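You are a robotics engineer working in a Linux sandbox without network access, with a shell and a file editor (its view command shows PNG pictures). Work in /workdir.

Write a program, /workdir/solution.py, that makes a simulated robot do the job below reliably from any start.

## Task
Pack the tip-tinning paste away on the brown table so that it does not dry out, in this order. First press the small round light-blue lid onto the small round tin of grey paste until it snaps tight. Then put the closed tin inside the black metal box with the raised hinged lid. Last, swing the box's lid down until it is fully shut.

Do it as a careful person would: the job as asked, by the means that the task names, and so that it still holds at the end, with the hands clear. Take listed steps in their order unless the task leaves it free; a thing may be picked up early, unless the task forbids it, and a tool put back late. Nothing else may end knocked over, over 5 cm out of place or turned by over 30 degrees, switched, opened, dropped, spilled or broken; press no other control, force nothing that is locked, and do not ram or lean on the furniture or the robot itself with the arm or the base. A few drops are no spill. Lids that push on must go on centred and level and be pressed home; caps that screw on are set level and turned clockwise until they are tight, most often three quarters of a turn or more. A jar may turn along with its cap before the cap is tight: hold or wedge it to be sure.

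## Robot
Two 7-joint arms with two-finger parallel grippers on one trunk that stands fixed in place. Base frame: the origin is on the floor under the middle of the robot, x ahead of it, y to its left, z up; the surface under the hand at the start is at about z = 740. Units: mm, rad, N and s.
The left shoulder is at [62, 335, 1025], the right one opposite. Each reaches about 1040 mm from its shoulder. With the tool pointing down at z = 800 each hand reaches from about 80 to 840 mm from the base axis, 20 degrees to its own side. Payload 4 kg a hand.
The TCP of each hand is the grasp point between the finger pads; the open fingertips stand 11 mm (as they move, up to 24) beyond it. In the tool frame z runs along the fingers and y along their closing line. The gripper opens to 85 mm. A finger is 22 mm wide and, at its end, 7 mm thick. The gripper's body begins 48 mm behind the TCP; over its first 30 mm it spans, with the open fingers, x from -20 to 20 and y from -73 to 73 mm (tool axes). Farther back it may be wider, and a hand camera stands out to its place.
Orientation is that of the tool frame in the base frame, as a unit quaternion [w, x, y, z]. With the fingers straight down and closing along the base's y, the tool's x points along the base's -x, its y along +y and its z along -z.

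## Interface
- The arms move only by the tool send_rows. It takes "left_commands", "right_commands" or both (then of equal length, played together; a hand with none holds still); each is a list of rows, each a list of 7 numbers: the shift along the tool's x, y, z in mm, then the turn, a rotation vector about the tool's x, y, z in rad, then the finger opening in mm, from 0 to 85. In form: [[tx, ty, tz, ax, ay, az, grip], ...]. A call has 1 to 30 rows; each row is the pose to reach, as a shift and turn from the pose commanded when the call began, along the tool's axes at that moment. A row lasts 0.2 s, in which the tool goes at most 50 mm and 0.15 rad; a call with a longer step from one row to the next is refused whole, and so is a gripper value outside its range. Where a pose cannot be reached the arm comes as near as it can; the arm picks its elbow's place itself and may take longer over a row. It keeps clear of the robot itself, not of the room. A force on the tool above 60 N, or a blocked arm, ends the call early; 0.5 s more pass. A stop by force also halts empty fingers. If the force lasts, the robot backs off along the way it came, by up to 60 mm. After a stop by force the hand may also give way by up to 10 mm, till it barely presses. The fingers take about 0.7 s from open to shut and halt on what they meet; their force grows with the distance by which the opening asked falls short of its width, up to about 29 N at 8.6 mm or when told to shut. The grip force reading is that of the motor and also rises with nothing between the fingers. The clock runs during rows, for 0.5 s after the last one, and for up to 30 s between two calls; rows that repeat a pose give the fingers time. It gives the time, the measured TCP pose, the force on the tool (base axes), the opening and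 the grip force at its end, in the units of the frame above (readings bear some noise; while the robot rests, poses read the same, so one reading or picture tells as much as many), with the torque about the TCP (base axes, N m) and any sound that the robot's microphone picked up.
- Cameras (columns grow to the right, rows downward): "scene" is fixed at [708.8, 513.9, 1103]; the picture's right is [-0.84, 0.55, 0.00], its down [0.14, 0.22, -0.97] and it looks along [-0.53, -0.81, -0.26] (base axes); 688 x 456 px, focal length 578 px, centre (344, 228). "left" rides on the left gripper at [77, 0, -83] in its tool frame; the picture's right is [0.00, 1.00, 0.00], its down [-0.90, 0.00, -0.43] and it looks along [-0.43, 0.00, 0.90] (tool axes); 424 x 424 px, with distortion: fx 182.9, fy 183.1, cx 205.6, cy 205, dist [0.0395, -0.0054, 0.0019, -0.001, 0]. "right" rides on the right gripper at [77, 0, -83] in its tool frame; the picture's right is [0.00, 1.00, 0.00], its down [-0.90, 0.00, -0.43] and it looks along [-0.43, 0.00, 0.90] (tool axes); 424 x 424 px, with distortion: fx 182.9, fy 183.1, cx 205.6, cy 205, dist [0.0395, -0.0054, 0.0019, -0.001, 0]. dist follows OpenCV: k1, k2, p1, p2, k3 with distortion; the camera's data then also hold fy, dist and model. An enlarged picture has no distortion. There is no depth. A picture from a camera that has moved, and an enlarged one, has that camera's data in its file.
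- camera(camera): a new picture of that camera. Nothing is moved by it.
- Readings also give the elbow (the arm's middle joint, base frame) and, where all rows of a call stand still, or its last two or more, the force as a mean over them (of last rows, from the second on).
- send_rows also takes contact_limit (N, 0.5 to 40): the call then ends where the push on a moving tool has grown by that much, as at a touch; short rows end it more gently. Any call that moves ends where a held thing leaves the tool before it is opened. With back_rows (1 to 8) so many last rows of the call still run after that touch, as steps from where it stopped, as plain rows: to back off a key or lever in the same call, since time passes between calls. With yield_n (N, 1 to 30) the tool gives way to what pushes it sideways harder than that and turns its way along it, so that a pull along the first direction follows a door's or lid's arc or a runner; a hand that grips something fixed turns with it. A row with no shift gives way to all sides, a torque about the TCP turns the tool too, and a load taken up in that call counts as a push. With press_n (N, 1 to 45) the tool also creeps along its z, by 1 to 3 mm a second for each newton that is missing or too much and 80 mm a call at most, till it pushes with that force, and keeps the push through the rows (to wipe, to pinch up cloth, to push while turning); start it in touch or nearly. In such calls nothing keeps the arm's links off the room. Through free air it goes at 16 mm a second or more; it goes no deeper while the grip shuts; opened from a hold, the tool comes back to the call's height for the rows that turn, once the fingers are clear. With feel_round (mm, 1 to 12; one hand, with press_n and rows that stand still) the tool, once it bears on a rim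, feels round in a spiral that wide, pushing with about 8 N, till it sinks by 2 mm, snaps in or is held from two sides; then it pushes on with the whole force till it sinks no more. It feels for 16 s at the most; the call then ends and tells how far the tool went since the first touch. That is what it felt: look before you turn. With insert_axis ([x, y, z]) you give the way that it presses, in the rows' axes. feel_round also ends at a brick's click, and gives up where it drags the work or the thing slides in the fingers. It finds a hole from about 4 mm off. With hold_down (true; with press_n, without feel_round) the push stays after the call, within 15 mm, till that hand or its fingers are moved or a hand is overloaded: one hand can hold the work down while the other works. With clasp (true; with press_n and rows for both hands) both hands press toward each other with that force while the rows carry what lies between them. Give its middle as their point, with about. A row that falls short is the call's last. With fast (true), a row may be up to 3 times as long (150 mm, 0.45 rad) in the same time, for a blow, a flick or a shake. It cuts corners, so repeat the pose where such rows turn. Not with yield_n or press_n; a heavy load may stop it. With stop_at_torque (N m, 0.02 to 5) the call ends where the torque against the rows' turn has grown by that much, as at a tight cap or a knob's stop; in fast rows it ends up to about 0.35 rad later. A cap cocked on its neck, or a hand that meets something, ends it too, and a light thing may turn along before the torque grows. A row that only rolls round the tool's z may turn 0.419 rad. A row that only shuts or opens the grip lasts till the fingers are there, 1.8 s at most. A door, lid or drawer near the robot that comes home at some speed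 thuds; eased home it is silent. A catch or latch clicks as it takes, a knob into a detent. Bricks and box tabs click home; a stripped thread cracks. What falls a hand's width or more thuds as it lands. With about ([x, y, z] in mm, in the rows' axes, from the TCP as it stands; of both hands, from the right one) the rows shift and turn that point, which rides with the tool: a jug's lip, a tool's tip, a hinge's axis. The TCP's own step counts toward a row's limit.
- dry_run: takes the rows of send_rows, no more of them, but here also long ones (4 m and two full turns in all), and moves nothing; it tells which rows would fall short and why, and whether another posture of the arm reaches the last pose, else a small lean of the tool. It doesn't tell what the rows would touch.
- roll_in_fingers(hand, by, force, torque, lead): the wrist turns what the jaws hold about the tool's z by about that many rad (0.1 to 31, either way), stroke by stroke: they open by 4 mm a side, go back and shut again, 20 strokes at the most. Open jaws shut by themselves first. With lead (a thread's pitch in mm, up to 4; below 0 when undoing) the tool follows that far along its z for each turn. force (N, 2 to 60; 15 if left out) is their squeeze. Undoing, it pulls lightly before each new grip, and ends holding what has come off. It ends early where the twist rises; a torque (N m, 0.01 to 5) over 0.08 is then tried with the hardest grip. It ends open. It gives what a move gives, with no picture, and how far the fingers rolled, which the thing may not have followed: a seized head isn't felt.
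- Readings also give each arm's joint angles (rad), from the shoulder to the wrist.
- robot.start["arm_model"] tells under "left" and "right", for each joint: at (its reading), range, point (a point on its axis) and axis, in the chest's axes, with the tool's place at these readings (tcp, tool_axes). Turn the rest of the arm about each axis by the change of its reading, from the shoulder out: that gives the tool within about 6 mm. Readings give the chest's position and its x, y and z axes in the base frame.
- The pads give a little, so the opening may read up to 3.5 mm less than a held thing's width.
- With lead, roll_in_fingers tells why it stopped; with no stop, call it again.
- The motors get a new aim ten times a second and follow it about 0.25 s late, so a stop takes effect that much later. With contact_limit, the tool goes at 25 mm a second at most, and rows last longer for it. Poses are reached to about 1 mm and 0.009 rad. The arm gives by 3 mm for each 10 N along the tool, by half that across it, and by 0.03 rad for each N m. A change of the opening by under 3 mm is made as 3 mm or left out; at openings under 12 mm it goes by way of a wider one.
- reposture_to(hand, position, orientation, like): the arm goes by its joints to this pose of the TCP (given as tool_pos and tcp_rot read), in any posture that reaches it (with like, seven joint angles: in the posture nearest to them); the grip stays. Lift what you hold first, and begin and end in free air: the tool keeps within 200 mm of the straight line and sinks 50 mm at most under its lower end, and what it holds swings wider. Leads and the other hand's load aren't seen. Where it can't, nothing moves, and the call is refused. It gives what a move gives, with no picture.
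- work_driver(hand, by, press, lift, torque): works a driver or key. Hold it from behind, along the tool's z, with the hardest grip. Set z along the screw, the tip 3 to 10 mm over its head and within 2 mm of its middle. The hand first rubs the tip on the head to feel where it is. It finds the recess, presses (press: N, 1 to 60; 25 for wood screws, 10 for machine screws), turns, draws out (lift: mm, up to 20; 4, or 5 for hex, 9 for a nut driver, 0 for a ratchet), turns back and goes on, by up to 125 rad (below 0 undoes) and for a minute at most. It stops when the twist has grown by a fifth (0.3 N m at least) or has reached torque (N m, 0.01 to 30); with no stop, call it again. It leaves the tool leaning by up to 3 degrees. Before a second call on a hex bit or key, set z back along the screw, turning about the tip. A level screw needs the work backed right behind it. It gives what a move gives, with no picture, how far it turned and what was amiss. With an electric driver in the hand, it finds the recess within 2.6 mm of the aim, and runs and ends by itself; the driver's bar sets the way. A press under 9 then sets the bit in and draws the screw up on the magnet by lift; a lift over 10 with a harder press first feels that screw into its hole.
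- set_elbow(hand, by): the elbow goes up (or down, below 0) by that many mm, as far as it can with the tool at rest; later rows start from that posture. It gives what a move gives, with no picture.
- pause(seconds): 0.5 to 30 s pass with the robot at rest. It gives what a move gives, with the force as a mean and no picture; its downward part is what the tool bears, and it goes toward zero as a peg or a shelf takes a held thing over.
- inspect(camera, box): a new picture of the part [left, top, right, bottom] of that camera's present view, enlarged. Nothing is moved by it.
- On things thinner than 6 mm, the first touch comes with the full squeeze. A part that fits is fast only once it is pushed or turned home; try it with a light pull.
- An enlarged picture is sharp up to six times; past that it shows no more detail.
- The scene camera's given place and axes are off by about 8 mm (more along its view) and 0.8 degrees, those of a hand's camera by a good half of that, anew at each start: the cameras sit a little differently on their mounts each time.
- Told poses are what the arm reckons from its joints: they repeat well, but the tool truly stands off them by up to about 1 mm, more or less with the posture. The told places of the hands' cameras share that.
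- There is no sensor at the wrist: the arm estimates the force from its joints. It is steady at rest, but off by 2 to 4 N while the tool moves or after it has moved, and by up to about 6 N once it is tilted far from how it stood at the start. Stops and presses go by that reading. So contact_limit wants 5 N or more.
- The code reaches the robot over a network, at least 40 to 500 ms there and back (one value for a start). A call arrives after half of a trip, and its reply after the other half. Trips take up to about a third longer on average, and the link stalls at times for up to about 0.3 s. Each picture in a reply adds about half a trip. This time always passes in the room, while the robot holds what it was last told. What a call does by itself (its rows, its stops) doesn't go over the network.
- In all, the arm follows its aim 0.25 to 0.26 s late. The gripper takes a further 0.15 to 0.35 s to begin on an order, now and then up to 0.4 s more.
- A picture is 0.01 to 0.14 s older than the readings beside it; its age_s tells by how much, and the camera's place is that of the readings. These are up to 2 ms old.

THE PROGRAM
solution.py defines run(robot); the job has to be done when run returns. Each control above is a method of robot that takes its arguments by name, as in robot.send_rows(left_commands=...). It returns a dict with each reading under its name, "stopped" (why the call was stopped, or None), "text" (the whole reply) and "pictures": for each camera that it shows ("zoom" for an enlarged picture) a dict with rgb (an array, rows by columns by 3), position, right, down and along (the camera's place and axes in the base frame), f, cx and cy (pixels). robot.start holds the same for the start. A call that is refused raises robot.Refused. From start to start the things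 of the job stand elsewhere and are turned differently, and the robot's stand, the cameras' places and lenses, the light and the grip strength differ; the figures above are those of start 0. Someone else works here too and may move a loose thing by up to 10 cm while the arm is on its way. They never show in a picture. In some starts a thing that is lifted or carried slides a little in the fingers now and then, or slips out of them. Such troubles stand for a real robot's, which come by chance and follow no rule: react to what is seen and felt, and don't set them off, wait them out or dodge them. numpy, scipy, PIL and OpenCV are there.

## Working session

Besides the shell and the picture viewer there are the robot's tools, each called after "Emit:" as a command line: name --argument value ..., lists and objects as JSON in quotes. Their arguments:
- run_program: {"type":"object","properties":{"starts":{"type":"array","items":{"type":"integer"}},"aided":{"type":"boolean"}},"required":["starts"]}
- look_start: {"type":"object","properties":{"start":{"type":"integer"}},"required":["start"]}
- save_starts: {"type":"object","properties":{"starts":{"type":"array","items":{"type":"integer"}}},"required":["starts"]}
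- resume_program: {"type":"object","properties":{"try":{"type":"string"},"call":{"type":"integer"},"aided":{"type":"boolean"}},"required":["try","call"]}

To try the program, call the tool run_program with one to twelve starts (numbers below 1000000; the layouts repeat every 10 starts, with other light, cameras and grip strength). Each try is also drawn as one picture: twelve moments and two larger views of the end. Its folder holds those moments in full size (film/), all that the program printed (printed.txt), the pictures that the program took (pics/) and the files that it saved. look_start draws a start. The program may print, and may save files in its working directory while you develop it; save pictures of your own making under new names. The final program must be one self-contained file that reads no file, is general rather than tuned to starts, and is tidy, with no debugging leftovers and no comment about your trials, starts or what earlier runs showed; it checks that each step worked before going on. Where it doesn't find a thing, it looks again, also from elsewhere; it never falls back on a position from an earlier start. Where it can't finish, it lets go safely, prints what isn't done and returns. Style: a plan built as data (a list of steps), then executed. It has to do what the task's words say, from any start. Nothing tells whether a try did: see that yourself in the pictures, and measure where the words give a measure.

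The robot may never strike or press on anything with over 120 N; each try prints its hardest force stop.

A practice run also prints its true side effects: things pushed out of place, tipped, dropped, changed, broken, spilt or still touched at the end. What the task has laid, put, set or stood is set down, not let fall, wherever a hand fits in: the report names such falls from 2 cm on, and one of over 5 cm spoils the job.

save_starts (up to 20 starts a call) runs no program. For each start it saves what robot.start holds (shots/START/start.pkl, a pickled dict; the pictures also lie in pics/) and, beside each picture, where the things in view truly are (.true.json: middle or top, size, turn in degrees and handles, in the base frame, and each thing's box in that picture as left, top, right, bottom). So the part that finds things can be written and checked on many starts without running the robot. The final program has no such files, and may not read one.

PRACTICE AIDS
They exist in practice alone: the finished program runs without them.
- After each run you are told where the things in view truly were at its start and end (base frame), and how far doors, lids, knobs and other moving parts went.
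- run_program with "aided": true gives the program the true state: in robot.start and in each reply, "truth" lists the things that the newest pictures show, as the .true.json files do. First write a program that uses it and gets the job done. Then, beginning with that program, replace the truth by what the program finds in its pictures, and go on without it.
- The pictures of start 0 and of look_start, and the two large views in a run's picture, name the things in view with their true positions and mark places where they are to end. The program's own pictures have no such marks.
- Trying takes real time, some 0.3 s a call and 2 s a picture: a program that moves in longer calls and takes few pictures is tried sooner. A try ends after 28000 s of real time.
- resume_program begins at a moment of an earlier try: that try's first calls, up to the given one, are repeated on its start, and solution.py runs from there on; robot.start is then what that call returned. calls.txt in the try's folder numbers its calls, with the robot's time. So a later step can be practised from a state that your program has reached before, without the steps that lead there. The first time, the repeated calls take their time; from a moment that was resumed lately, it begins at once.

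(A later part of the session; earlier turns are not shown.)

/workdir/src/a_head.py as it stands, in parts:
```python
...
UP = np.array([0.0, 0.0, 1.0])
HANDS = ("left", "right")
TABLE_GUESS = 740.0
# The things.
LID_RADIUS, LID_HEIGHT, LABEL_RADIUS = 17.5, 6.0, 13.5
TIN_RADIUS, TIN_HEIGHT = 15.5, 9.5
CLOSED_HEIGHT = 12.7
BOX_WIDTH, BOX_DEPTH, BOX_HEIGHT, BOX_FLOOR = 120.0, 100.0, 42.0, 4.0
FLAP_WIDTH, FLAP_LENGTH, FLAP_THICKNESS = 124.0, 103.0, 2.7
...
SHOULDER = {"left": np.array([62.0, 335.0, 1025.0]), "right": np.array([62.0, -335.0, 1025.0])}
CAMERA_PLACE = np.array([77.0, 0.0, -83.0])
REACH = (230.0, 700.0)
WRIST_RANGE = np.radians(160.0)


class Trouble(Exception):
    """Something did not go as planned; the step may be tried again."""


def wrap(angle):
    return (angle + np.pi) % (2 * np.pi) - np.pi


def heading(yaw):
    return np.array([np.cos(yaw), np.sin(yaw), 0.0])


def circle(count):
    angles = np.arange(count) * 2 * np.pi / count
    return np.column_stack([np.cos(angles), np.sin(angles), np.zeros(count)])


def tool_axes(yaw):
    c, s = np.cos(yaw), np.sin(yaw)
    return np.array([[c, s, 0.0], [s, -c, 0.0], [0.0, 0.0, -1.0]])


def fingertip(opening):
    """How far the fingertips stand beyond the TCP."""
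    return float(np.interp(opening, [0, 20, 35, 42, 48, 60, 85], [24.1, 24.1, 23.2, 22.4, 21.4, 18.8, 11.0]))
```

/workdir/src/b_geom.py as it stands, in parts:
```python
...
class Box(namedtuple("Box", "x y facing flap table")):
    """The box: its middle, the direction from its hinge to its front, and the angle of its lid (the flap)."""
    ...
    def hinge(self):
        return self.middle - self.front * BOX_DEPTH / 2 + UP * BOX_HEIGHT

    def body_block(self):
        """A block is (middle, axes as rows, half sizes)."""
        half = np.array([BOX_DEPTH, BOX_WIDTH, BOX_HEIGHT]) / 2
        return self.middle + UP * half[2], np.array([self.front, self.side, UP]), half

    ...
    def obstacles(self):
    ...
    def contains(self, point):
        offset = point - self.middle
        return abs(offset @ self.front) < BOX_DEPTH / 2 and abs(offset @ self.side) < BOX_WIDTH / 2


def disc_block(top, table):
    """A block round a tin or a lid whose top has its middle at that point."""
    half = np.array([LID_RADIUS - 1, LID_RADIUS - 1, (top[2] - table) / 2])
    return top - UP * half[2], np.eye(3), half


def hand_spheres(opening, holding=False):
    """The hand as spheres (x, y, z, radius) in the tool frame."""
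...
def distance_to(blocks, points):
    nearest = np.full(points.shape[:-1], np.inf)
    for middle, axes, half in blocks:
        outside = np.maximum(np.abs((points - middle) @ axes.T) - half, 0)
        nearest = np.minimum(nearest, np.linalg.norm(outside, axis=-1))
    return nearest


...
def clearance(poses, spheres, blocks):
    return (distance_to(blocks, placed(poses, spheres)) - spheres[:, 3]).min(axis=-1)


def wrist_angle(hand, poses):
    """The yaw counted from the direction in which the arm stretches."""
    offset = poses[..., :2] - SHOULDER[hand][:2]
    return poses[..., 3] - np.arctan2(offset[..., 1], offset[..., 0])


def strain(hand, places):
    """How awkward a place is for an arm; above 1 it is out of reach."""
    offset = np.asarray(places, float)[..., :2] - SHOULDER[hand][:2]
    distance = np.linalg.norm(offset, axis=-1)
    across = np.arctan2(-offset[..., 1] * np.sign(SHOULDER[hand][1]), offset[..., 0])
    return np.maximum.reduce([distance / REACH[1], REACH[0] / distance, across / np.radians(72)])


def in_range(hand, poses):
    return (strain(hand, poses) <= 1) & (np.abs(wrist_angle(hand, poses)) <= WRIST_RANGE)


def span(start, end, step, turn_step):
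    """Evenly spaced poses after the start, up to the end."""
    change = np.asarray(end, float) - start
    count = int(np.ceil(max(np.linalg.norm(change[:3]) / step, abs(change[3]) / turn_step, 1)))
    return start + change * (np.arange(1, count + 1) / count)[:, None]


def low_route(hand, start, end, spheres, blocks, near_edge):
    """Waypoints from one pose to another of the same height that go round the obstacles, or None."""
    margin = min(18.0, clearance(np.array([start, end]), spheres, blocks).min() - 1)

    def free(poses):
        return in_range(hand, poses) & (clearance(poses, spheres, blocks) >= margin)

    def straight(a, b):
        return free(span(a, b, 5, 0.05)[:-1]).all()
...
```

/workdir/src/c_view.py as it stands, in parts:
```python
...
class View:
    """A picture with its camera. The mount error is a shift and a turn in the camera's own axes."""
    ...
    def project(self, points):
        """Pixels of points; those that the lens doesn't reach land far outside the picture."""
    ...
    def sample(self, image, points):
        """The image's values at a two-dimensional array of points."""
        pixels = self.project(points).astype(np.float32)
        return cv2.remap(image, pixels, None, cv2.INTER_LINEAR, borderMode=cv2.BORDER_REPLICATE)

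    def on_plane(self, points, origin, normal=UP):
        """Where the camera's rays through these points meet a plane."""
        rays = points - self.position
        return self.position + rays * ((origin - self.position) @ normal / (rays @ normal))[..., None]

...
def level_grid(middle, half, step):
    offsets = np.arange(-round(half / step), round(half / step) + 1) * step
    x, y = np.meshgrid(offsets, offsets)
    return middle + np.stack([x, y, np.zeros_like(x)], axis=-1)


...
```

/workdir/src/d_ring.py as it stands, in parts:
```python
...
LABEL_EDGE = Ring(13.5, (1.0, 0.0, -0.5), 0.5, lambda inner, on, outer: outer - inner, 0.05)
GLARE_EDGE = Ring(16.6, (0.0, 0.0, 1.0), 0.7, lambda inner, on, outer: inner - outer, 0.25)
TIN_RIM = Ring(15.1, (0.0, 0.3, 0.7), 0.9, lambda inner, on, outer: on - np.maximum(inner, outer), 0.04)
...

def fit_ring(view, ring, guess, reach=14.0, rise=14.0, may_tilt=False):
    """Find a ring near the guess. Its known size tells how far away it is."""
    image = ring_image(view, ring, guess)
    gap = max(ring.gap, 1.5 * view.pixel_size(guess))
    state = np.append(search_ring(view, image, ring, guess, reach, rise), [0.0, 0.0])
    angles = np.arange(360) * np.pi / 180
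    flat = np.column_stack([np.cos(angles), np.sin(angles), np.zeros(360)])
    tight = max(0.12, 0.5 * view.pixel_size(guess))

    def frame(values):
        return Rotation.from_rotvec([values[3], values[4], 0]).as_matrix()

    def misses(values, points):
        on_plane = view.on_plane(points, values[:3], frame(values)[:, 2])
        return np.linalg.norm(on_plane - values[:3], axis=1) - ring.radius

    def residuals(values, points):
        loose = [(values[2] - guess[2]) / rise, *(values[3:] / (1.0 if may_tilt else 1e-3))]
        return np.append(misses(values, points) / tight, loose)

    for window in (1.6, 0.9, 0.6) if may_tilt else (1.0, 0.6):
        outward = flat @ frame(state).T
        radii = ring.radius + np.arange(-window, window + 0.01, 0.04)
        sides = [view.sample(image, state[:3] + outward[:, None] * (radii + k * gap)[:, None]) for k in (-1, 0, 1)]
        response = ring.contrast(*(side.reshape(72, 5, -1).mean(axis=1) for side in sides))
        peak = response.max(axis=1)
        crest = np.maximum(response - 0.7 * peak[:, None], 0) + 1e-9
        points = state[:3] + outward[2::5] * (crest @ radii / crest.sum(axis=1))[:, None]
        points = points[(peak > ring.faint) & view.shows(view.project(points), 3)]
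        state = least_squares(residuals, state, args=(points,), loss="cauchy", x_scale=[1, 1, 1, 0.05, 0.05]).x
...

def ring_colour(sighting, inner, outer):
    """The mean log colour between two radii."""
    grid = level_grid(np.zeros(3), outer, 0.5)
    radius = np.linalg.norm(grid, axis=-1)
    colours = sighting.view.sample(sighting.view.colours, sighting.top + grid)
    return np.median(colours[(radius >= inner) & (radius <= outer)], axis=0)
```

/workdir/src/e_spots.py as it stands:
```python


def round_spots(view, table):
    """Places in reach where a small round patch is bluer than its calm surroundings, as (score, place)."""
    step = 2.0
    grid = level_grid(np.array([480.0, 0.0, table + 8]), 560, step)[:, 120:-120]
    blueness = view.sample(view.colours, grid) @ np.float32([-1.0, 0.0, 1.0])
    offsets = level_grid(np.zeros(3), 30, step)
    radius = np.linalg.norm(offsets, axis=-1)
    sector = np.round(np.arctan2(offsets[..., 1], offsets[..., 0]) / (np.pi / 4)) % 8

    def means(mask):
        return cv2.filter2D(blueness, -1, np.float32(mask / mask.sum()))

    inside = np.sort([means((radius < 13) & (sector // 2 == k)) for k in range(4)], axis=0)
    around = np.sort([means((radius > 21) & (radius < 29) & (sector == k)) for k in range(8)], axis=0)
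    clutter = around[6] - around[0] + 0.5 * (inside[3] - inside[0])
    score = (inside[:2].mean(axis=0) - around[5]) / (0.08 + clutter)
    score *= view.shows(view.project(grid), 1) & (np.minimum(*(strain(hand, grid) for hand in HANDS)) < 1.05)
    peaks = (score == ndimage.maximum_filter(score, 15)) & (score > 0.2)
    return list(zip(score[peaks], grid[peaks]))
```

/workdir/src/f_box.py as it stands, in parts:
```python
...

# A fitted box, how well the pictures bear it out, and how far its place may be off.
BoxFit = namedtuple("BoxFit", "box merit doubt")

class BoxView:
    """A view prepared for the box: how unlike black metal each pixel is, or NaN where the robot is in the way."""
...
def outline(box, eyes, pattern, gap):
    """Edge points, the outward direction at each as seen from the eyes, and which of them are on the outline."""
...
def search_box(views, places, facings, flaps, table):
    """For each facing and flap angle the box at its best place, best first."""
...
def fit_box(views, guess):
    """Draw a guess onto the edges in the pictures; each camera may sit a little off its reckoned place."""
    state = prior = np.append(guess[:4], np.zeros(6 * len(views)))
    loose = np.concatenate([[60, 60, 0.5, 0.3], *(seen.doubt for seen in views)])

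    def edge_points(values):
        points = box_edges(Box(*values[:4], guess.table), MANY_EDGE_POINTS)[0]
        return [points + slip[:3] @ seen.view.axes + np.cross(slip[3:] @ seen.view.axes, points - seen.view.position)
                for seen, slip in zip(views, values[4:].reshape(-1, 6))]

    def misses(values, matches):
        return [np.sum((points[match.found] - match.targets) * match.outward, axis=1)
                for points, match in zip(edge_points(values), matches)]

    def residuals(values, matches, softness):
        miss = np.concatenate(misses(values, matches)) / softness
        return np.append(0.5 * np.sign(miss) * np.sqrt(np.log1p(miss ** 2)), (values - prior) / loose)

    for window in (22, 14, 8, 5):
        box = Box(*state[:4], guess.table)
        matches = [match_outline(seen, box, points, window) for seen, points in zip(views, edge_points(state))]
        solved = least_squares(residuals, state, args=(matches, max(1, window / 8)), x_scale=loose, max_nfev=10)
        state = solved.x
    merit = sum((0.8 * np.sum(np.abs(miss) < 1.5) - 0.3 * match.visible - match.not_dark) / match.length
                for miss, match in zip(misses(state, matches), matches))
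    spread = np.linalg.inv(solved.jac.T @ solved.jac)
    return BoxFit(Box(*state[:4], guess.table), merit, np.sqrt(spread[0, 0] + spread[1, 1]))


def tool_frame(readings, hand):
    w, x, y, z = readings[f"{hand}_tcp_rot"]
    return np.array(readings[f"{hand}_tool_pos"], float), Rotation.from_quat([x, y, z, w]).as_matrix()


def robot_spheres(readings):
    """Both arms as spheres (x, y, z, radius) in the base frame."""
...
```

```bash
cd /workdir; python3 - <<'E'
s=open('src/f_box.py').read()
s=s.replace('''# A fitted box, how well the pictures bear it out, and how far its place may be off.
BoxFit = namedtuple("BoxFit", "box merit doubt")''','''# A fitted box, how well the pictures bear it out, how far its place may be off, and each camera's slip.
BoxFit = namedtuple("BoxFit", "box merit doubt slips")''')
s=s.replace("merit, np.sqrt(spread[0, 0] + spread[1, 1]))","merit, np.sqrt(spread[0, 0] + spread[1, 1]), state[4:].reshape(-1, 6))")
open('src/f_box.py','w').write(s)
s=open('src/d_ring.py').read()
a=s.index("def ring_colour")
s=s[:a]+'''def top_colour(sighting):
    """The log colour within the ring."""
    points = sighting.top + np.linspace(2, 12, 11)[:, None, None] * circle(36)
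    return np.median(sighting.view.sample(sighting.view.colours, points), axis=(0, 1))


def sight_tin(view, guess, reach, rise):
    rim = fit_ring(view, TIN_RIM, guess, reach, rise)
    return rim if rim.seen >= 0.68 else None


def sight_lid(view, guess, reach, rise):
    """The lid by its label, level or tilted; where glare whitens the label, by its outline."""
    level = fit_ring(view, LABEL_EDGE, guess, reach, rise)
    if level.seen >= 0.85:
        return level
    edge = fit_ring(view, GLARE_EDGE, guess, reach, rise)
    if edge.seen >= 0.85 and top_colour(edge).min() > np.log(190):
        return edge
    tilted = fit_ring(view, LABEL_EDGE, guess, reach, rise, may_tilt=True)
    return tilted if tilted.seen >= 0.65 else None


SIGHT = {"lid": sight_lid, "tin": sight_tin}


def identify(view, guess):
    """Whether the spot is the open tin or the lid, as (name, sighting); else (None, None)."""
    tin = sight_tin(view, guess, 12, 28)
    if tin:
        red, _, blue = top_colour(tin)
        if blue - red < 0.35 and red < np.log(215):
            return "tin", tin
    lid = sight_lid(view, guess, 12, 28)
    if lid:
        red, _, blue = top_colour(lid)
        if 2 * blue - red > np.log(190):
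            return "lid", lid
    return None, None
'''
s=s.replace('''    angles = np.arange(360) * np.pi / 180
    flat = np.column_stack([np.cos(angles), np.sin(angles), np.zeros(360)])
''','').replace("outward = flat @ frame(state).T","outward = circle(360) @ frame(state).T").replace("reach=14.0, rise=14.0, may_tilt","reach, rise, may_tilt")
open('src/d_ring.py','w').write(s)
s=open('src/a_head.py').read()
s=s.replace("LID_RADIUS, LID_HEIGHT, LABEL_RADIUS = 17.5, 6.0, 13.5\nTIN_RADIUS, TIN_HEIGHT = 15.5, 9.5\nCLOSED_HEIGHT = 12.7\n","LID_RADIUS, LID_HEIGHT, TIN_HEIGHT, CLOSED_HEIGHT = 17.5, 6.0, 9.5, 12.7\n")
s=s.replace('''CAMERA_PLACE = np.array([77.0, 0.0, -83.0])
''','')
s=s.replace('''WRIST_RANGE = np.radians(160.0)
''','''WRIST_RANGE = np.radians(160.0)

# How far a camera may sit off its reckoned place: shifts and turns in its own axes.
HAND_DOUBT = np.array([5, 5, 9, 0.006, 0.006, 0.006])
SCENE_DOUBT = np.array([8, 8, 16, 0.014, 0.014, 0.014])
CHECKED_HAND_DOUBT = np.array([1, 1, 1.5, 0.003, 0.003, 0.003])
CHECKED_SCENE_DOUBT = np.array([3, 3, 5, 0.004, 0.004, 0.004])

# The moves. Heights are those of the TCP above the table; the hand clears the raised flap at HOVER.
HOVER, CLOSE_UP = 192.0, 65.0
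CARRY_LIFT, WALL_LIFT = 22.0, BOX_HEIGHT + 6.0
WIDE_OPEN, AROUND, RELEASE, GRIP, SHUT = 85.0, 50.0, 46.0, 20.0, 0.0
PEEK = 38.0
PARKING = {"left": (330.0, 300.0, 1100.0, 1.9), "right": (330.0, -420.0, 1100.0, -1.9)}
LOOKOUTS = [("left", (430.0, 120.0, 1080.0, -2.6)), ("right", (430.0, -160.0, 1080.0, 2.6)),
            ("left", (540.0, 200.0, 1020.0, 1.4)), ("right", (540.0, -200.0, 1020.0, -1.4))]
HANDOVER = np.array([440.0, 0.0, TABLE_GUESS])
''')
s=s.replace('''def circle(count):''','''def pose_at(place, z, yaw):
    return np.array([place[0], place[1], z, yaw])


def apart(a, b):
    """The distance between two points as seen from above."""
    return np.linalg.norm(np.subtract(a[..., :2], b[..., :2]), axis=-1)


def circle(count):''')
open('src/a_head.py','w').write(s)
s=open('src/b_geom.py').read()
s=s.replace('''def low_route(''','''def along(start, waypoints, step):
    """Evenly spaced poses after the start, through all waypoints."""
    return np.concatenate([span(a, b, step, 0.13) for a, b in zip([start, *waypoints], waypoints)])


def low_route(''')
open('src/b_geom.py','w').write(s)
E
cat > src/g_arm.py <<'E'


# ---------------------------------------------------------------- cameras and arms

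class Camera:
    def __init__(self, robot, name, doubt):
        self.robot, self.name, self.doubt = robot, name, doubt
        self.mount_error = np.zeros(6)

    def view(self):
        return View(self.robot.camera(camera=self.name)["pictures"][self.name], self.mount_error)


class HandCamera(Camera):
    def __init__(self, robot, hand, readings):
        super().__init__(robot, hand, HAND_DOUBT)
        self.readings, self.checked = readings, False
        self.first_picture = robot.start["pictures"][hand]
        self.first_frame = tool_frame(robot.start, hand)

    def present_view(self):
        """The camera at its present place, without a new picture."""
        (origin, old_axes), (position, axes) = self.first_frame, tool_frame(self.readings, self.name)
        turn = axes @ old_axes.T
        picture = {**self.first_picture, **{key: turn @ self.first_picture[key] for key in ("right", "down", "along")}}
        picture["position"] = position + turn @ (self.first_picture["position"] - origin)
        return View(picture, self.mount_error)

    def zoom(self, point, radius):
        view = self.present_view()
        pixels = view.project(point + radius * circle(12))
        half = np.clip(np.ptp(pixels, axis=0).max() / 2, 30, view.size.min() / 2)
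        middle = np.clip((pixels.min(axis=0) + pixels.max(axis=0)) / 2, half, view.size - half)
        box = [int(value) for value in (*(middle - half), *(middle + half))]
        return View(self.robot.inspect(camera=self.name, box=box)["pictures"]["zoom"], self.mount_error)

    def sight(self, name, guess, reach=12.0):
        """Measure the lid or the tin near the guess; None if it isn't there."""
        reach, rise = (reach, 10.0) if self.checked else (reach + 12, 28.0)
        return SIGHT[name](self.zoom(guess, LID_RADIUS + reach + 3), guess, reach, rise)

    def check_mount(self, sightings, top_height):
        """Work out the mount error from sightings of one resting thing, taken at different yaws."""
        in_camera = [(s.top - s.view.position) @ s.view.axes.T for s in sightings]

        def misses(values):
            corrected = Rotation.from_rotvec(values[3:6]).apply(in_camera) + values[:3]
            tops = [s.view.told_position + point @ s.view.told_axes for s, point in zip(sightings, corrected)]
            return np.array(tops) - (*values[6:], top_height)

        def residuals(values):
            return np.append(misses(values) / (0.3, 0.3, 1.0), values[:6] / HAND_DOUBT)

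        values = least_squares(residuals, np.append(np.zeros(6), sightings[-1].top[:2]), x_scale="jac").x
        if np.abs(misses(values)[:, :2]).max() > 1.0 or np.abs(values[:6] / HAND_DOUBT).max() > 4.5:
            raise Trouble("the views from different sides don't agree")
        self.mount_error, self.doubt, self.checked = values[:6], CHECKED_HAND_DOUBT, True
        return np.append(values[6:], top_height)


class Arm:
    def __init__(self, robot, hand, readings):
        self.robot, self.hand, self.readings = robot, hand, readings
        self.camera = HandCamera(robot, hand, readings)
        self.opening = float(np.clip(self.read("gripper_width"), SHUT, WIDE_OPEN))
        self.sounds = ""
        self.aim, self.arrivals = tool_frame(readings, hand), 1

    def read(self, key):
        return self.readings[f"{self.hand}_{key}"]

    @property
    def pose(self):
        """The measured pose; the wrist joint tells how far the yaw has wound up."""
        position, axes = tool_frame(self.readings, self.hand)
        wrist = self.read("joint angles")[6] * (-1 if self.hand == "left" else 1)
        pose = np.append(position, np.arctan2(axes[1, 0], axes[0, 0]))
        pose[3] += 2 * np.pi * np.round((wrist - wrist_angle(self.hand, pose)) / (2 * np.pi))
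        return pose

    @property
    def holding(self):
        width = self.read("gripper_width")
        return self.opening == GRIP and abs(width - 2 * LID_RADIUS) < 6 and self.read("grasp_force") > 4

    def send(self, steps, **options):
        """Play shifts and turns at the present opening; gives the reason for an early stop, or None."""
        rows = [[*map(float, step), self.opening] for step in steps]
        reply = self.robot.send_rows(**{f"{self.hand}_commands": rows}, **options)
        self.readings.update(reply)
        self.sounds += f" {reply.get('heard') or ''}"
        return reply["stopped"]

    def follow(self, poses, **options):
        """Rows count from the commanded pose, which is best known as a mean over the last arrivals."""
        origin, axes = self.aim
        stopped = self.send([[*(pose[:3] - origin) @ axes, *Rotation.from_matrix(axes.T @ tool_axes(pose[3])).as_rotvec()]
                             for pose in poses], **options)
        position, axes = tool_frame(self.readings, self.hand)
        goal, goal_axes = poses[-1][:3], tool_axes(poses[-1][3])
        self.arrivals = 1 if stopped or np.linalg.norm(position - goal) > 2 else min(self.arrivals + 1, 6)
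        turn = Rotation.from_matrix(goal_axes.T @ axes).as_rotvec() / self.arrivals
        self.aim = goal + (position - goal) / self.arrivals, goal_axes @ Rotation.from_rotvec(turn).as_matrix()
        return stopped

    def move(self, waypoints, step, **options):
        poses = along(self.pose, waypoints, step)
        for first in range(0, len(poses), 20):
            stopped = self.follow(poses[first:first + 20], **options)
            if stopped:
                return stopped
        return None

    def go(self, *waypoints, step=40.0, **options):
        """Move through the waypoints and make sure that the hand got there."""
        for rest in (waypoints, waypoints[-1:]):
            stopped = self.move(rest, step, **options)
            if stopped:
                raise Trouble(f"the {self.hand} arm {stopped[:90]}")
            miss = self.pose - waypoints[-1]
            if np.linalg.norm(miss[:3]) < 2.5 and abs(miss[3]) < 0.04:
                return
        raise Trouble(f"the {self.hand} hand doesn't reach {np.round(waypoints[-1][:3])}")

    def creep(self, *waypoints):
        """A slow move that ends in Trouble if the hand meets anything."""
        self.go(*waypoints, step=10.0, contact_limit=10)

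    def above(self, z):
        pose = self.pose
        return pose_at(pose, z, pose[3])

    def rise(self, z):
        if self.pose[2] < z - 2.5:
            self.go(self.above(z))

    def fly(self, goal, safe_height):
        """Travel above everything on the table, unwinding the wrist first if it is near its limit."""
        self.rise(safe_height)
        pose = self.pose
        wrist = wrist_angle(self.hand, pose)
        if abs(wrist) > 2.4:
            pose[3] += np.clip(wrist, -1.9, 1.9) - wrist
        self.go(pose, goal)

    def touch(self, pose, step=2.0):
        """Go down toward the pose till something is felt; whether it was."""
        return bool(self.move([pose], step, contact_limit=6))

    def set_opening(self, opening):
        if abs(opening - self.opening) > 1:
            self.opening = opening
            self.send([np.zeros(6)])

    def press_until(self, sound, forces):
        """Press down harder and harder till the sound is heard, and ease off; whether it was heard."""
        start = self.pose[2]
        for force in forces:
            if sound in self.sounds or self.send([np.zeros(6)] * 6, press_n=force) or self.pose[2] < start - 8:
                break
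        self.aim, self.arrivals = tool_frame(self.readings, self.hand), 1
        return sound in self.sounds
E
cat > src/h_job.py <<'E'


# ---------------------------------------------------------------- the job

YAWS = np.radians(np.arange(-240.0, 240.0, 5.0))
SNAP_FORCES = (12, 17, 22, 28, 36, 45)
LATCH_FORCES = (6, 9, 13, 18, 25, 34, 45)
CLOSED, STOWED, SHUT_AWAY = "the lid pressed onto the tin", "the closed tin put into the box", "the box shut"


class Job:
    """What is known about the table, and the skills from which the steps are made."""

    def __init__(self, robot):
        self.readings = dict(robot.start)
        self.arms = {hand: Arm(robot, hand, self.readings) for hand in HANDS}
        self.scene = Camera(robot, "scene", SCENE_DOUBT)
        self.arm = None
        self.table = TABLE_GUESS
        self.box, self.box_doubt = None, np.inf
        self.tops = {}
        self.picked_at = None
        self.hang = 0.0
        self.done = set()
        self.setbacks = 0

    @property
    def hover(self):
        return self.table + HOVER

    # Looking.

    def look(self):
        cameras = [arm.camera for arm in self.arms.values()] + [self.scene]
        return {camera: camera.view() for camera in cameras}

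    def locate_box(self, views, flaps=None):
        """Fit the box near its last place, else anywhere in reach; whether it was found."""
        spheres = robot_spheres(self.readings)
        views = [BoxView(view, spheres, camera.doubt) for camera, view in views.items()]
        old, fits = self.box, []
        flaps = np.radians(flaps or [100.0]) if flaps or not old else [old.flap]
        if old:
            kept = fit_box(views, old._replace(table=self.table))
            places = level_grid(old.middle * (1, 1, 0), 126, 14).reshape(-1, 3)
            guesses = search_box(views, places, old.facing + np.radians(np.arange(-45, 46, 15)), flaps, self.table)
            fits = [kept._replace(merit=kept.merit + 0.15)] + [fit_box(views, guess) for guess in guesses[:4]]
        if max((fit.merit for fit in fits), default=-1) < 0.15:
            places = level_grid(np.array([480.0, 0.0, 0.0]), 560, 18).reshape(-1, 3)
            guesses = search_box(views, places[in_reach(places)], np.arange(24) * np.pi / 12, flaps, self.table)
            fits += [fit_box(views, guess) for guess in guesses[:10]]
        best = max(fits, key=lambda fit: fit.merit)
        if best.merit < 0.15:
            return False
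        if best.doubt < 8:
            self.scene.mount_error = self.scene.mount_error - best.slips[-1]
            self.scene.doubt = CHECKED_SCENE_DOUBT
        if not old or best.doubt < 1.5 * self.box_doubt or box_shift(old, best.box) > 3 * best.doubt:
            self.box, self.box_doubt = best.box, best.doubt
        return True

    def watch_box(self, flaps=None):
        """Look at the box again; whether it now stands elsewhere."""
        old = self.box
        if not self.locate_box(self.look(), flaps):
            raise Trouble("the box is out of sight")
        return box_shift(old, self.box) > 8

    def locate_round_things(self, views, names):
        """Take a closer look at the likeliest spots in the hands' views; gives the names of the things found."""
        spots = [(score, place, camera) for camera, view in views.items() if camera is not self.scene
                 for score, place in round_spots(view, self.table)]
        found = {}
        for _, place, camera in sorted(spots, key=lambda spot: -spot[0])[:9]:
            if all(apart(place, top) > 22 for top in found.values()) and not names <= set(found):
                name, sighting = identify(camera.zoom(place, 40), place)
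                if sighting and name not in found:
                    found[name] = sighting.view.on_plane(sighting.top, place)
        self.tops.update({name: top for name, top in found.items() if name in names})
        return names & set(found)

    def survey(self, names, flaps=None):
        """Find the box and the named things; for what isn't seen, look again from elsewhere."""
        missing = {"box", *names}
        for hand, lookout in [(None, None), *LOOKOUTS]:
            if hand:
                self.use(hand).set_opening(WIDE_OPEN)
                self.arm.fly(np.array(lookout), self.hover)
            views = self.look()
            if "box" in missing and self.locate_box(views, flaps):
                missing.remove("box")
            missing -= self.locate_round_things(views, missing - {"box"})
            lid_covers_tin = missing == {"tin"} and "tin" in self.tops and apart(*self.tops.values()) < 2 * LID_RADIUS
            if not missing or lid_covers_tin:
                return
        raise Trouble("not found: the " + " and the ".join(sorted(missing)))

    def measure(self, name, reach=12.0):
        """Measure a thing from where the hand is."""
        sighting = self.arm.camera.sight(name, self.tops[name], reach)
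        if not sighting:
            raise Trouble(f"the {name} is not where it was")
        self.tops[name] = sighting.top
        return sighting

    def check_camera(self, height):
        """With the hand over the lid, see it from three sides to learn how the hand's camera is mounted."""
        arm, sightings = self.arm, []
        if not arm.camera.checked:
            pose = arm.pose
            inward = -np.sign(wrist_angle(arm.hand, pose)) or 1
            for turn in (0.0, 0.9, 1.8):
                arm.go(pose + (0, 0, 0, inward * turn))
                sightings.append(self.measure("lid"))
            self.tops["lid"] = arm.camera.check_mount(sightings, self.table + height)

    def held_top(self):
        """The middle of the held lid's top, from the TCP in the tool's axes, and the lid's tilt."""
        self.check_hold()
        position, axes = tool_frame(self.readings, self.arm.hand)
        guess = position - UP * (self.hang - (CLOSED_HEIGHT if CLOSED in self.done else LID_HEIGHT))
        sighting = fit_ring(self.arm.camera.zoom(guess, 28), LABEL_EDGE, guess, 9, 6, may_tilt=True)
        if sighting.seen < 0.5:
            raise Trouble("the label doesn't show between the fingers")
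        offset, tilt = (sighting.top - position) @ axes, np.arccos(min(-sighting.normal @ axes[:, 2], 1))
        if tilt > np.radians(5) or abs(offset[0]) > 6:
            raise Trouble("the hold is askew")
        return offset, tilt

    # Moving.

    def use(self, hand):
        """Work with that hand; the other one gets out of the way and watches."""
        other = self.arms["right" if hand == "left" else "left"]
        parking = np.array(PARKING[other.hand])
        if np.abs(other.pose - parking).max() > 3:
            other.fly(parking, self.hover)
            other.set_opening(WIDE_OPEN)
        self.arm = self.arms[hand]
        return self.arm

    def use_hand_for(self, first, then):
        return self.use(min(HANDS, key=lambda hand: (strain(hand, first) > 1, strain(hand, [first, then]).max())))

    def choose(self, options, spheres, blocks, near_yaw, penalty=0.0):
        """Of some options, each a set of poses for the hand, the one with most room and ease."""
        hand = self.arm.hand
        room = clearance(options, spheres, blocks).min(axis=1)
        twist = np.maximum(np.abs(wrist_angle(hand, options)).max(axis=1) - np.radians(125), 0)
        cost = penalty + 2 * np.abs(options[:, 0, 3] - near_yaw) + 20 * twist - np.minimum(room, 30)
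        cost[~in_range(hand, options).all(axis=1) | (room < 0)] = np.inf
        if not np.isfinite(cost.min()):
            raise Trouble("the hand has no room there")
        return options[cost.argmin()]

    def columns(self, places, lowest):
        """For each place and yaw, the poses on the way down to it."""
        heights = np.append(np.arange(lowest, self.hover - 40, 15), self.hover - 40)
        return np.array([[pose_at(place, z, yaw) for z in heights] for place in places for yaw in YAWS])

    def fresh_yaw(self, yaw):
        """After each setback another yaw is favoured, for another view and another hold."""
        return yaw + (0.0, 1.0, -1.0)[self.setbacks % 3]

    def check_hold(self):
        if not self.arm.holding:
            raise Trouble("the hand has lost its hold")

    def pick_up(self, destination, near_yaw=None):
        """Grip the lid, or the closed tin by its lid, with the fingertips just off the table."""
        closed = CLOSED in self.done
        arm = self.use_hand_for(self.tops["lid"], destination)
        near_yaw = self.fresh_yaw(near_yaw() if near_yaw else arm.pose[3])

        def grip_yaw():
            blocks = self.box.obstacles()
            if not closed and apart(*self.tops.values()) > 6:
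                blocks.append(disc_block(self.tops["tin"], self.table))
            options = self.columns([self.tops["lid"]], self.table + fingertip(AROUND))
            return self.choose(options, hand_spheres(AROUND), blocks, near_yaw)[0, 3]

        arm.fly(pose_at(self.tops["lid"], self.hover, grip_yaw()), self.hover)
        arm.set_opening(AROUND)
        self.check_camera(CLOSED_HEIGHT if closed else LID_HEIGHT)
        self.measure("lid")
        self.watch_box()
        yaw = grip_yaw()
        arm.go(pose_at(self.tops["lid"], self.hover, yaw))
        arm.creep(arm.above(self.table + CLOSE_UP))
        top = self.measure("lid").top
        if self.watch_box():
            raise Trouble("the box has been moved")
        arm.creep(pose_at(top, self.table + CLOSE_UP, yaw), pose_at(top, self.table + fingertip(AROUND) + 14, yaw))
        felt = arm.touch(pose_at(top, self.table + fingertip(AROUND) - 14, yaw))
        ground = arm.pose[2] - fingertip(AROUND)
        if not felt or ground > top[2] - LID_HEIGHT + 3:
            raise Trouble("the fingers didn't come down beside the lid")
        if not self.box.contains(top):
            self.table = ground
        bottom = ground if closed or top[2] < ground + LID_HEIGHT + 2 else top[2] - LID_HEIGHT - 2
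        self.hang = fingertip(2 * LID_RADIUS) + 1.3
        arm.go(pose_at(top, bottom + self.hang, yaw))
        if apart(self.measure("lid", reach=6).top, arm.pose) > 3.5:
            raise Trouble("the lid is off the middle between the fingers")
        arm.sounds = ""
        arm.set_opening(GRIP)
        self.check_hold()
        self.hang = arm.pose[2] - bottom
        self.picked_at = top

    def carry_path(self, goal):
        """Poses to the goal's place and yaw, low over the table; higher only where they cross the box's wall."""
        start, spheres, blocks = self.arm.pose, hand_spheres(2 * LID_RADIUS, holding=True), self.box.obstacles()
        low = self.table + self.hang + CARRY_LIFT
        crossing = self.box.contains(start[:3]) or self.box.contains(goal[:3])
        z = self.table + self.hang + WALL_LIFT if crossing else low
        ends = pose_at(start, z, start[3]), pose_at(goal, z, goal[3])
        near_edge = min(start[0], goal[0], self.box.x - BOX_DEPTH / 2)
        route = low_route(self.arm.hand, *ends, spheres, blocks[:1] if crossing else blocks, near_edge)
        if route is None:
            raise Trouble("there is no way past the box")
        path = np.vstack([ends[0], along(ends[0], route, 20)])
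        lowered = path * (1, 1, 0, 1) + (0, 0, low, 0)
        count = 0 if self.box.contains(start[:3]) else np.cumprod(clearance(lowered, spheres, blocks) > 15).sum()
        return np.vstack([lowered[:count], path[max(count - 1, 0):]])

    def carry(self, find_goal):
        """Carry the held thing in short legs, and plan anew whenever the box is seen to have moved."""
        path = self.carry_path(find_goal())
        for _ in range(25):
            self.arm.go(*path[:9], step=21)
            self.check_hold()
            path = self.carry_path(find_goal()) if self.watch_box() else path[9:]
            if not len(path):
                return
        raise Trouble("the box doesn't stay in one place")

    def hand_over_if_far(self, destination):
        """Where this arm can't reach the destination, the thing is to be left where both arms reach it."""
        if strain(self.arm.hand, destination) > 1:
            self.picked_at = HANDOVER
            raise Trouble("the other arm has to take over")

    def lower_and_release(self, ground):
        arm, contact = self.arm, ground + self.hang
        arm.creep(arm.above(min(contact + 11, arm.pose[2])))
        felt = arm.touch(arm.above(contact - 6))
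        self.check_hold()
        if not felt:
            raise Trouble("nothing bears the held thing")
        arm.set_opening(RELEASE)
        self.tops["lid"] = np.append(arm.pose[:2], ground + (CLOSED_HEIGHT if CLOSED in self.done else LID_HEIGHT))
        arm.rise(self.hover)

    def put_back(self):
        """Set the held thing down on a free spot near where it was taken."""

        def spot():
            places = level_grid(self.picked_at, 90, 30).reshape(-1, 3)
            free = (distance_to([self.box.body_block()], places) > 35) & (places[:, 0] > self.picked_at[0] - 1)
            if CLOSED not in self.done:
                free &= apart(places, self.tops["tin"]) > 55
            options = self.columns(places[free], self.table + self.hang)
            if not len(options):
                raise Trouble("there is no free spot on the table")
            detour = 0.3 * apart(options[:, 0], self.picked_at)
            return self.choose(options, hand_spheres(RELEASE, True), self.box.obstacles(), self.arm.pose[3], detour)[0]

        self.carry(spot)
        self.lower_and_release(self.table)

    def clear_hands(self):
        """Leave nothing in the fingers and raise the hand."""
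        arm = self.arm
        if arm is None:
            return
        if arm.holding:
            try:
                self.put_back()
            except Trouble as trouble:
                print(f"  can't put it back ({trouble}), setting it down here")
                if arm.holding:
                    arm.touch(arm.above(self.table + self.hang - 6))
        if arm.opening == GRIP:
            arm.set_opening(RELEASE)
        arm.rise(self.hover)
E
cat > src/i_steps.py <<'E'


# ---------------------------------------------------------------- the steps

def find_lid_and_tin(job):
    job.survey({"lid", "tin"})


def pick_up_lid(job):
    job.pick_up(job.tops["tin"])


def bring_lid_to_tin(job):
    """Stop just short of the tin, so that the camera sees it past the held lid."""
    arm = job.arm

    def peek_pose():
        columns = job.columns([job.tops["tin"]], job.table + job.hang + TIN_HEIGHT - 3)
        peeks = [[pose_at(job.tops["tin"] - PEEK * heading(yaw), job.table + job.hang + CARRY_LIFT, yaw)] for yaw in YAWS]
        options = np.concatenate([peeks, columns], axis=1)
        return job.choose(options, hand_spheres(RELEASE, holding=True), job.box.obstacles(), arm.pose[3])[0]

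    for _ in range(3):
        job.hand_over_if_far(job.tops["tin"])
        job.carry(peek_pose)
        tin = arm.camera.sight("tin", job.tops["tin"])
        if tin:
            job.tops["tin"] = tin.top
            return
        if not job.locate_round_things(job.look(), {"tin"}):
            break
    raise Trouble("the tin is not where it was")


def seat_lid(job):
    """Lower the lid centred onto the tin; if it stands on the rim, lift it, measure again and try again."""
    arm = job.arm
    yaw, height = arm.pose[3], job.table + job.hang + CARRY_LIFT
    for attempt in range(4):
        if attempt:
            arm.go(arm.above(height), pose_at(job.tops["tin"] - PEEK * heading(yaw), height, yaw), step=15)
            job.measure("tin")
        tin = job.tops["tin"]
        arm.go(pose_at(tin, height, yaw), step=15)
        offset, tilt = job.held_top()
        on_rim = tin + UP * LID_HEIGHT - tool_axes(yaw) @ offset
        arm.creep(pose_at(on_rim, height, yaw), pose_at(on_rim, on_rim[2] + 4, yaw))
        felt = arm.touch(pose_at(on_rim, on_rim[2] - 6, yaw), step=1.0)
        job.check_hold()
        sunk = on_rim[2] - arm.pose[2] + LID_RADIUS * tilt
        if felt and (sunk > 0.6 or attempt == 3):
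            return
    raise Trouble("the lid doesn't find the tin")


def snap_lid(job):
    """Press while the lid is held; if it doesn't snap so, press on its middle with the fingertips."""
    arm = job.arm
    seat = arm.pose
    snapped = arm.press_until("snap", SNAP_FORCES)
    arm.set_opening(RELEASE)
    job.tops["lid"] = np.append(arm.pose[:2], job.table + CLOSED_HEIGHT)
    arm.go(arm.above(job.table + CLOSE_UP))
    if not snapped:
        top = job.measure("lid").top
        arm.set_opening(SHUT)
        home = job.table + CLOSED_HEIGHT + fingertip(SHUT)
        arm.creep(pose_at(top, job.table + CLOSE_UP, seat[3]), pose_at(top, home + 10, seat[3]))
        arm.touch(pose_at(top, home - 2, seat[3]), step=1.0)
        snapped = arm.press_until("snap", SNAP_FORCES) or abs(arm.pose[2] - home) < 0.7
    arm.rise(job.hover)
    if not snapped:
        raise Trouble("the lid doesn't snap")
    job.done.add(CLOSED)


def find_closed_tin(job):
    job.survey({"lid"})
    if job.box.contains(job.tops["lid"]):
        check_tin_in_box(job)


def spot_in_box(job):
    """The pose for setting the tin down in the box, with room to the walls and the flap."""
    box = job.box
    places = [box.middle + box.front * ahead + box.side * aside for ahead in (0, 8, 16) for aside in (-14, 0, 14)]
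    options = job.columns(places, job.table + BOX_FLOOR + fingertip(RELEASE) + 2)
    off_middle = 0.15 * apart(options[:, 0], box.middle)
    return job.choose(options, hand_spheres(RELEASE, holding=True), box.obstacles(), job.arm.pose[3], off_middle)[0]


def pick_up_tin(job):
    job.pick_up(job.box.middle, near_yaw=lambda: spot_in_box(job)[3] if strain(job.arm.hand, job.box.middle) < 1 else 0)


def set_tin_into_box(job):
    job.hand_over_if_far(job.box.middle + job.box.front * 8)
    job.carry(lambda: spot_in_box(job))
    job.lower_and_release(job.table + BOX_FLOOR)


def check_tin_in_box(job):
    top = job.tops["lid"]
    if job.arm is None or apart(job.arm.pose, top) > 20:
        arm = job.use_hand_for(top, top)
        arm.fly(job.choose(job.columns([top], job.hover)[:, :1], hand_spheres(SHUT), [], arm.pose[3])[0], job.hover)
        job.check_camera(BOX_FLOOR + CLOSED_HEIGHT)
    job.watch_box()
    top = job.measure("lid").top
    if not job.box.contains(top):
        raise Trouble("the tin is not in the box")
    job.done.add(STOWED)


def swing_poses(box, yaw):
    """The fingertips' way: down behind the flap, then round the hinge till the flap lies on its catch."""
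    angles = np.append(np.arange(box.flap + 0.1, 0.2, -0.09), 0.17)
    arc = [box.hinge + box.front * (85 * np.cos(a) - 11) + UP * (85 * np.sin(a) + fingertip(SHUT)) for a in angles]
    behind = arc[0] - box.front * 14 * np.sin(angles[0]) + UP * 14 * max(np.cos(angles[0]), 0)
    return np.array([pose_at(point, point[2], yaw) for point in (behind, *arc)])


def swing_flap(job):
    job.survey(set(), flaps=[100.0, 65.0, 30.0, 0.0])
    way = swing_poses(job.box, 0.0)
    if job.arm is None or strain(job.arm.hand, way).max() > 1:
        job.use_hand_for(way[0], way[-1])
    arm = job.arm
    arm.set_opening(SHUT)
    for _ in range(3):
        options = np.array([swing_poses(job.box, yaw) for yaw in YAWS])
        askew = 20 * np.abs(np.sin(YAWS - job.box.facing))
        way = job.choose(options, hand_spheres(SHUT), [], arm.pose[3], askew)
        arm.fly(pose_at(way[0], job.hover, way[0, 3]), job.hover)
        if job.watch_box():
            continue
        arm.creep(way[0])
        if not job.watch_box():
            arm.go(*way[1:], step=10)
            return
    raise Trouble("the box doesn't stay in one place")


def latch_flap(job):
    arm = job.arm
    job.watch_box(flaps=[0.0, 30.0, 65.0, 100.0])
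    box, yaw = job.box, arm.pose[3]
    if box.flap > np.radians(25):
        raise Trouble("the box's lid is still up")
    spot, home = box.hinge + box.front * 80, box.hinge[2] + FLAP_THICKNESS + fingertip(SHUT)
    arm.creep(pose_at(spot, arm.pose[2], yaw))
    if not arm.touch(pose_at(spot, home - 4, yaw)):
        raise Trouble("the fingers have missed the box's lid")
    latched = arm.press_until("click", LATCH_FORCES) or abs(arm.pose[2] - home) < 1.0
    arm.rise(job.hover)
    if not latched:
        raise Trouble("the box's lid doesn't latch")
    job.done.add(SHUT_AWAY)


# Each stage is a goal and the steps that lead to it. After a setback the stage begins again.
PLAN = [
    (CLOSED, [find_lid_and_tin, pick_up_lid, bring_lid_to_tin, seat_lid, snap_lid]),
    (STOWED, [find_closed_tin, pick_up_tin, set_tin_into_box, check_tin_in_box]),
    (SHUT_AWAY, [swing_flap, latch_flap]),
]
MOST_SETBACKS = 12


def run(robot):
    job = Job(robot)
    for goal, steps in PLAN:
        while goal not in job.done and job.setbacks < MOST_SETBACKS:
            try:
                job.clear_hands()
                for step in steps:
                    if goal not in job.done:
                        step(job)
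                print(f"done: {goal}")
            except (Trouble, robot.Refused) as trouble:
                job.setbacks += 1
                print(f"setback: {trouble}")
    try:
        job.clear_hands()
    except (Trouble, robot.Refused) as trouble:
        print(f"the hand could not be cleared: {trouble}")
    for goal, _ in PLAN:
        if goal not in job.done:
            print(f"NOT done: {goal}")
E
python3 - <<'E'
s=open('/workdir/src/b_geom.py').read()
s=s.replace('''def in_range(''','''def in_reach(places):
    """Whether one arm or the other reaches the places, or nearly."""
    return np.minimum(*(strain(hand, places) for hand in HANDS)) < 1.05


def in_range(''')
s=s.replace('''def disc_block(''','''def box_shift(old, new):
    """How far the farthest part of the box has moved, roughly."""
    return apart(old.middle, new.middle) + 60 * abs(wrap(new.facing - old.facing)) + 20 * abs(new.flap - old.flap)


def disc_block(''')
open('/workdir/src/b_geom.py','w').write(s)
s=open('/workdir/src/e_spots.py').read()
s=s.replace("(np.minimum(*(strain(hand, grid) for hand in HANDS)) < 1.05)","in_reach(grid)")
open('/workdir/src/e_spots.py','w').write(s)
E
cat > src/z_log.py <<'E'


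import traceback as _tb, time as _time
_LOG = open('log.txt', 'w')
def _log(*a): print(*a, file=_LOG, flush=True)
def _f(v):
    if isinstance(v, Sighting): return f'S({_f(v.top)} r{v.ring.radius} seen {v.seen:.2f} tilt {np.degrees(np.arccos(min(v.normal[2],1))):.1f})'
    if isinstance(v, Box): return f'Box({v.x:.1f},{v.y:.1f},{np.degrees(v.facing):.1f},{np.degrees(v.flap):.1f})'
    if isinstance(v, np.ndarray): return str(np.round(v, 2).tolist()) if v.size < 9 else f'<{v.shape} {np.round(v.reshape(-1,v.shape[-1])[0],2).tolist()}>'
    if isinstance(v, (tuple, list)): return '(' + ', '.join(_f(x) for x in v) + ')'
    if isinstance(v, float): return f'{v:.3f}'
    return str(v)
_send = Arm.send
def _s(self, steps, **o):
    r = _send(self, steps, **o); p = self.pose
    _log(f"  {self.hand[0]} t={self.readings['t']} n={len(steps)} {o or ''} p={_f(p[:3])} yaw={np.degrees(p[3]):.0f} F={self.read('ft_force')} w={self.read('gripper_width')} g={self.read('grasp_force')} ely={self.read('elbow')[1]} {self.sounds.strip()} {(r or '')[:100]}")
    return r
Arm.send = _s
def _wrap(owner, name, extra=None):
    fn = getattr(owner, name) if owner else globals()[name]
    def w(*a, **k):
        try: r = fn(*a, **k)
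        except Trouble as e: _log(f'{name} TROUBLE {e}'); raise
        _log(f'{name} -> {_f(r)}', extra(*a) if extra else ''); return r
    setattr(owner, name, w) if owner else globals().__setitem__(name, w)
_wrap(None, 'identify', lambda v, g: _f(g))
_wrap(HandCamera, 'sight', lambda c, n, *a: n); _wrap(HandCamera, 'check_mount', lambda c, *a: _f(c.mount_error))
_wrap(Job, 'held_top'); _wrap(Job, 'locate_box', lambda j, *a: f'{_f(j.box)} doubt {j.box_doubt:.1f} merits {sorted(np.round(_M,2).tolist())[::-1][:5]} {_M.clear() or ""}')
_M = []; _fit = fit_box
def fit_box(*a):
    r = _fit(*a); _M.append(r.merit); return r
_choose = Job.choose
def _c(self, options, spheres, blocks, *a):
    r = _choose(self, options, spheres, blocks, *a); _log('choose', _f(r[0]), 'room', _f(clearance(r, spheres, blocks).min())); return r
Job.choose = _c
def _step(fn):
    def w(job):
        _log('==', fn.__name__)
        try: fn(job)
        except Exception as e: _log('!!', fn.__name__, repr(e), [f.name for f in _tb.extract_tb(e.__traceback__) if f.name not in ('w','_c')][1:]); raise
    return w
PLAN = [(g, [_step(s) for s in steps]) for g, steps in PLAN]
E
cat > mk.sh <<'E'
cd /workdir; cat src/[a-i]_*.py > solution.py; if [ "$1" != final ]; then cat src/z_log.py >> solution.py; fi; if [ -n "$2" ]; then cat $2 >> solution.py; fi; python3 -m pyflakes solution.py 2>/dev/null; python3 -c "import ast;ast.parse(open('solution.py').read())"; wc -l solution.py
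E
sh mk.sh; python3 -c "
import solution" && rm -f log.txt
```

```text
1261 solution.py
```

Emit:
run_program --starts '[20,21]'

```text
start 20: the program ran to its end; ended at 181 s after 118 calls; force stops 0; side effects: none; picture: runs/007_start20/film.png
truly, at the start (base frame, mm): tip tinner tin middle [404.0, 49.0, 745.0], turned -148.0 degrees; stencil tin middle [481.0, -155.0, 761.0], turned -68.0 degrees; stencil tin lid middle [537.0, -132.0, 831.0], turned to 100.0 degrees (shut 0.0, open 110.0); tip tinner lid middle [480.0, 50.0, 743.0], turned -90.0 degrees; cotton swab middle [688.0, 179.0, 742.0], turned -138.0 degrees; cotton swab middle [726.0, 118.0, 742.0], turned -96.0 degrees; cross precision screwdriver middle [771.0, -10.0, 746.0], turned -6.0 degrees; flat precision screwdriver middle [756.0, -56.0, 746.0], turned 14.0 degrees; cotton swab middle [762.0, 150.0, 742.0], turned -66.0 degrees; phone mainboard middle [635.0, -416.0, 746.0], turned -89.0 degrees; board tray middle [665.0, -415.0, 747.0], turned -88.0 degrees; phone mainboard middle [700.0, -414.0, 746.0], turned -86.0 degrees; toothbrush middle [830.0, 150.0, 748.0], turned -82.0 degrees; microfibre cloth middle [703.0, -202.0, 743.0], its own corners [[605.0, -109.0, 743.0], [609.0, -295.0, 743.0], [795.0, -292.0, 743.0], [791.0, -107.0, 743.0]], 100% lying open; mobile phone middle [760.0, 320.0, 746.0], turned -78.0 degrees
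truly, at the end (base frame, mm): stencil tin middle [481.0, -155.0, 761.0], turned -68.0 degrees; stencil tin lid middle [481.0, -155.0, 783.0], turned to -0.0 degrees (shut 0.0, open 110.0); tip tinner lid middle [485.0, -158.0, 754.0], turned -135.0 degrees; microfibre cloth middle [703.0, -202.0, 743.0], its own corners [[605.0, -109.0, 743.0], [609.0, -295.0, 743.0], [795.0, -292.0, 743.0], [791.0, -107.0, 743.0]], 100% lying open; flat precision screwdriver middle [756.0, -56.0, 746.0], turned 14.0 degrees; phone mainboard middle [635.0, -416.0, 746.0], turned -89.0 degrees; board tray middle [665.0, -415.0, 747.0], turned -88.0 degrees; cross precision screwdriver middle [771.0, -10.0, 746.0], turned -6.0 degrees; phone mainboard middle [700.0, -414.0, 746.0], turned -86.0 degrees; cotton swab middle [726.0, 118.0, 742.0], turned -96.0 degrees
truly, parts that move: stencil tin lid turns from 0 (shut) to 110 (open) degrees: 100 at the start, -0 to 100 on the way, -0 at the end
done: the lid pressed onto the tin
done: the closed tin put into the box
done: the box shut

start 21: the program ran to its end; ended at 228 s after 213 calls; force stops 0; side effects: none; picture: runs/007_start21/film.png
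truly, at the start (base frame, mm): tip tinner tin middle [413.0, -179.0, 745.0], turned 61.0 degrees; stencil tin middle [460.0, -21.0, 761.0], turned -132.0 degrees; stencil tin lid middle [505.0, -61.0, 831.0], turned to 100.0 degrees (shut 0.0, open 110.0); tip tinner lid middle [480.0, 100.0, 743.0], turned -90.0 degrees; phone mainboard middle [635.0, -366.0, 746.0], turned -89.0 degrees; board tray middle [665.0, -365.0, 747.0], turned -88.0 degrees; microfibre cloth middle [703.0, -152.0, 743.0], its own corners [[605.0, -59.0, 743.0], [609.0, -245.0, 743.0], [795.0, -242.0, 743.0], [791.0, -57.0, 743.0]], 100% lying open; phone mainboard middle [700.0, -364.0, 746.0], turned -86.0 degrees; cotton swab middle [688.0, 229.0, 742.0], turned -138.0 degrees; cotton swab middle [726.0, 168.0, 742.0], turned -96.0 degrees
truly, at the end (base frame, mm): tip tinner tin middle [464.0, -27.0, 749.0], turned 60.0 degrees; stencil tin middle [460.0, -21.0, 761.0], turned -132.0 degrees; stencil tin lid middle [460.0, -21.0, 783.0], turned to -0.0 degrees (shut 0.0, open 110.0); tip tinner lid middle [464.0, -23.0, 755.0], turned -64.0 degrees; flat precision screwdriver middle [756.0, -6.0, 746.0], turned 14.0 degrees; microfibre cloth middle [703.0, -152.0, 743.0], its own corners [[605.0, -59.0, 743.0], [609.0, -245.0, 743.0], [795.0, -242.0, 743.0], [791.0, -57.0, 743.0]], 100% lying open; cross precision screwdriver middle [771.0, 40.0, 746.0], turned -6.0 degrees; cotton swab middle [726.0, 168.0, 742.0], turned -96.0 degrees; cotton swab middle [688.0, 229.0, 742.0], turned -138.0 degrees; cotton swab middle [762.0, 200.0, 742.0], turned -66.0 degrees
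truly, parts that move: stencil tin lid turns from 0 (shut) to 110 (open) degrees: 100 at the start, -0 to 100 on the way, -0 at the end
done: the lid pressed onto the tin
setback: the lid is off the middle between the fingers
setback: the box has been moved
setback: the lid is not where it was
setback: the lid is off the middle between the fingers
done: the closed tin put into the box
done: the box shut
```

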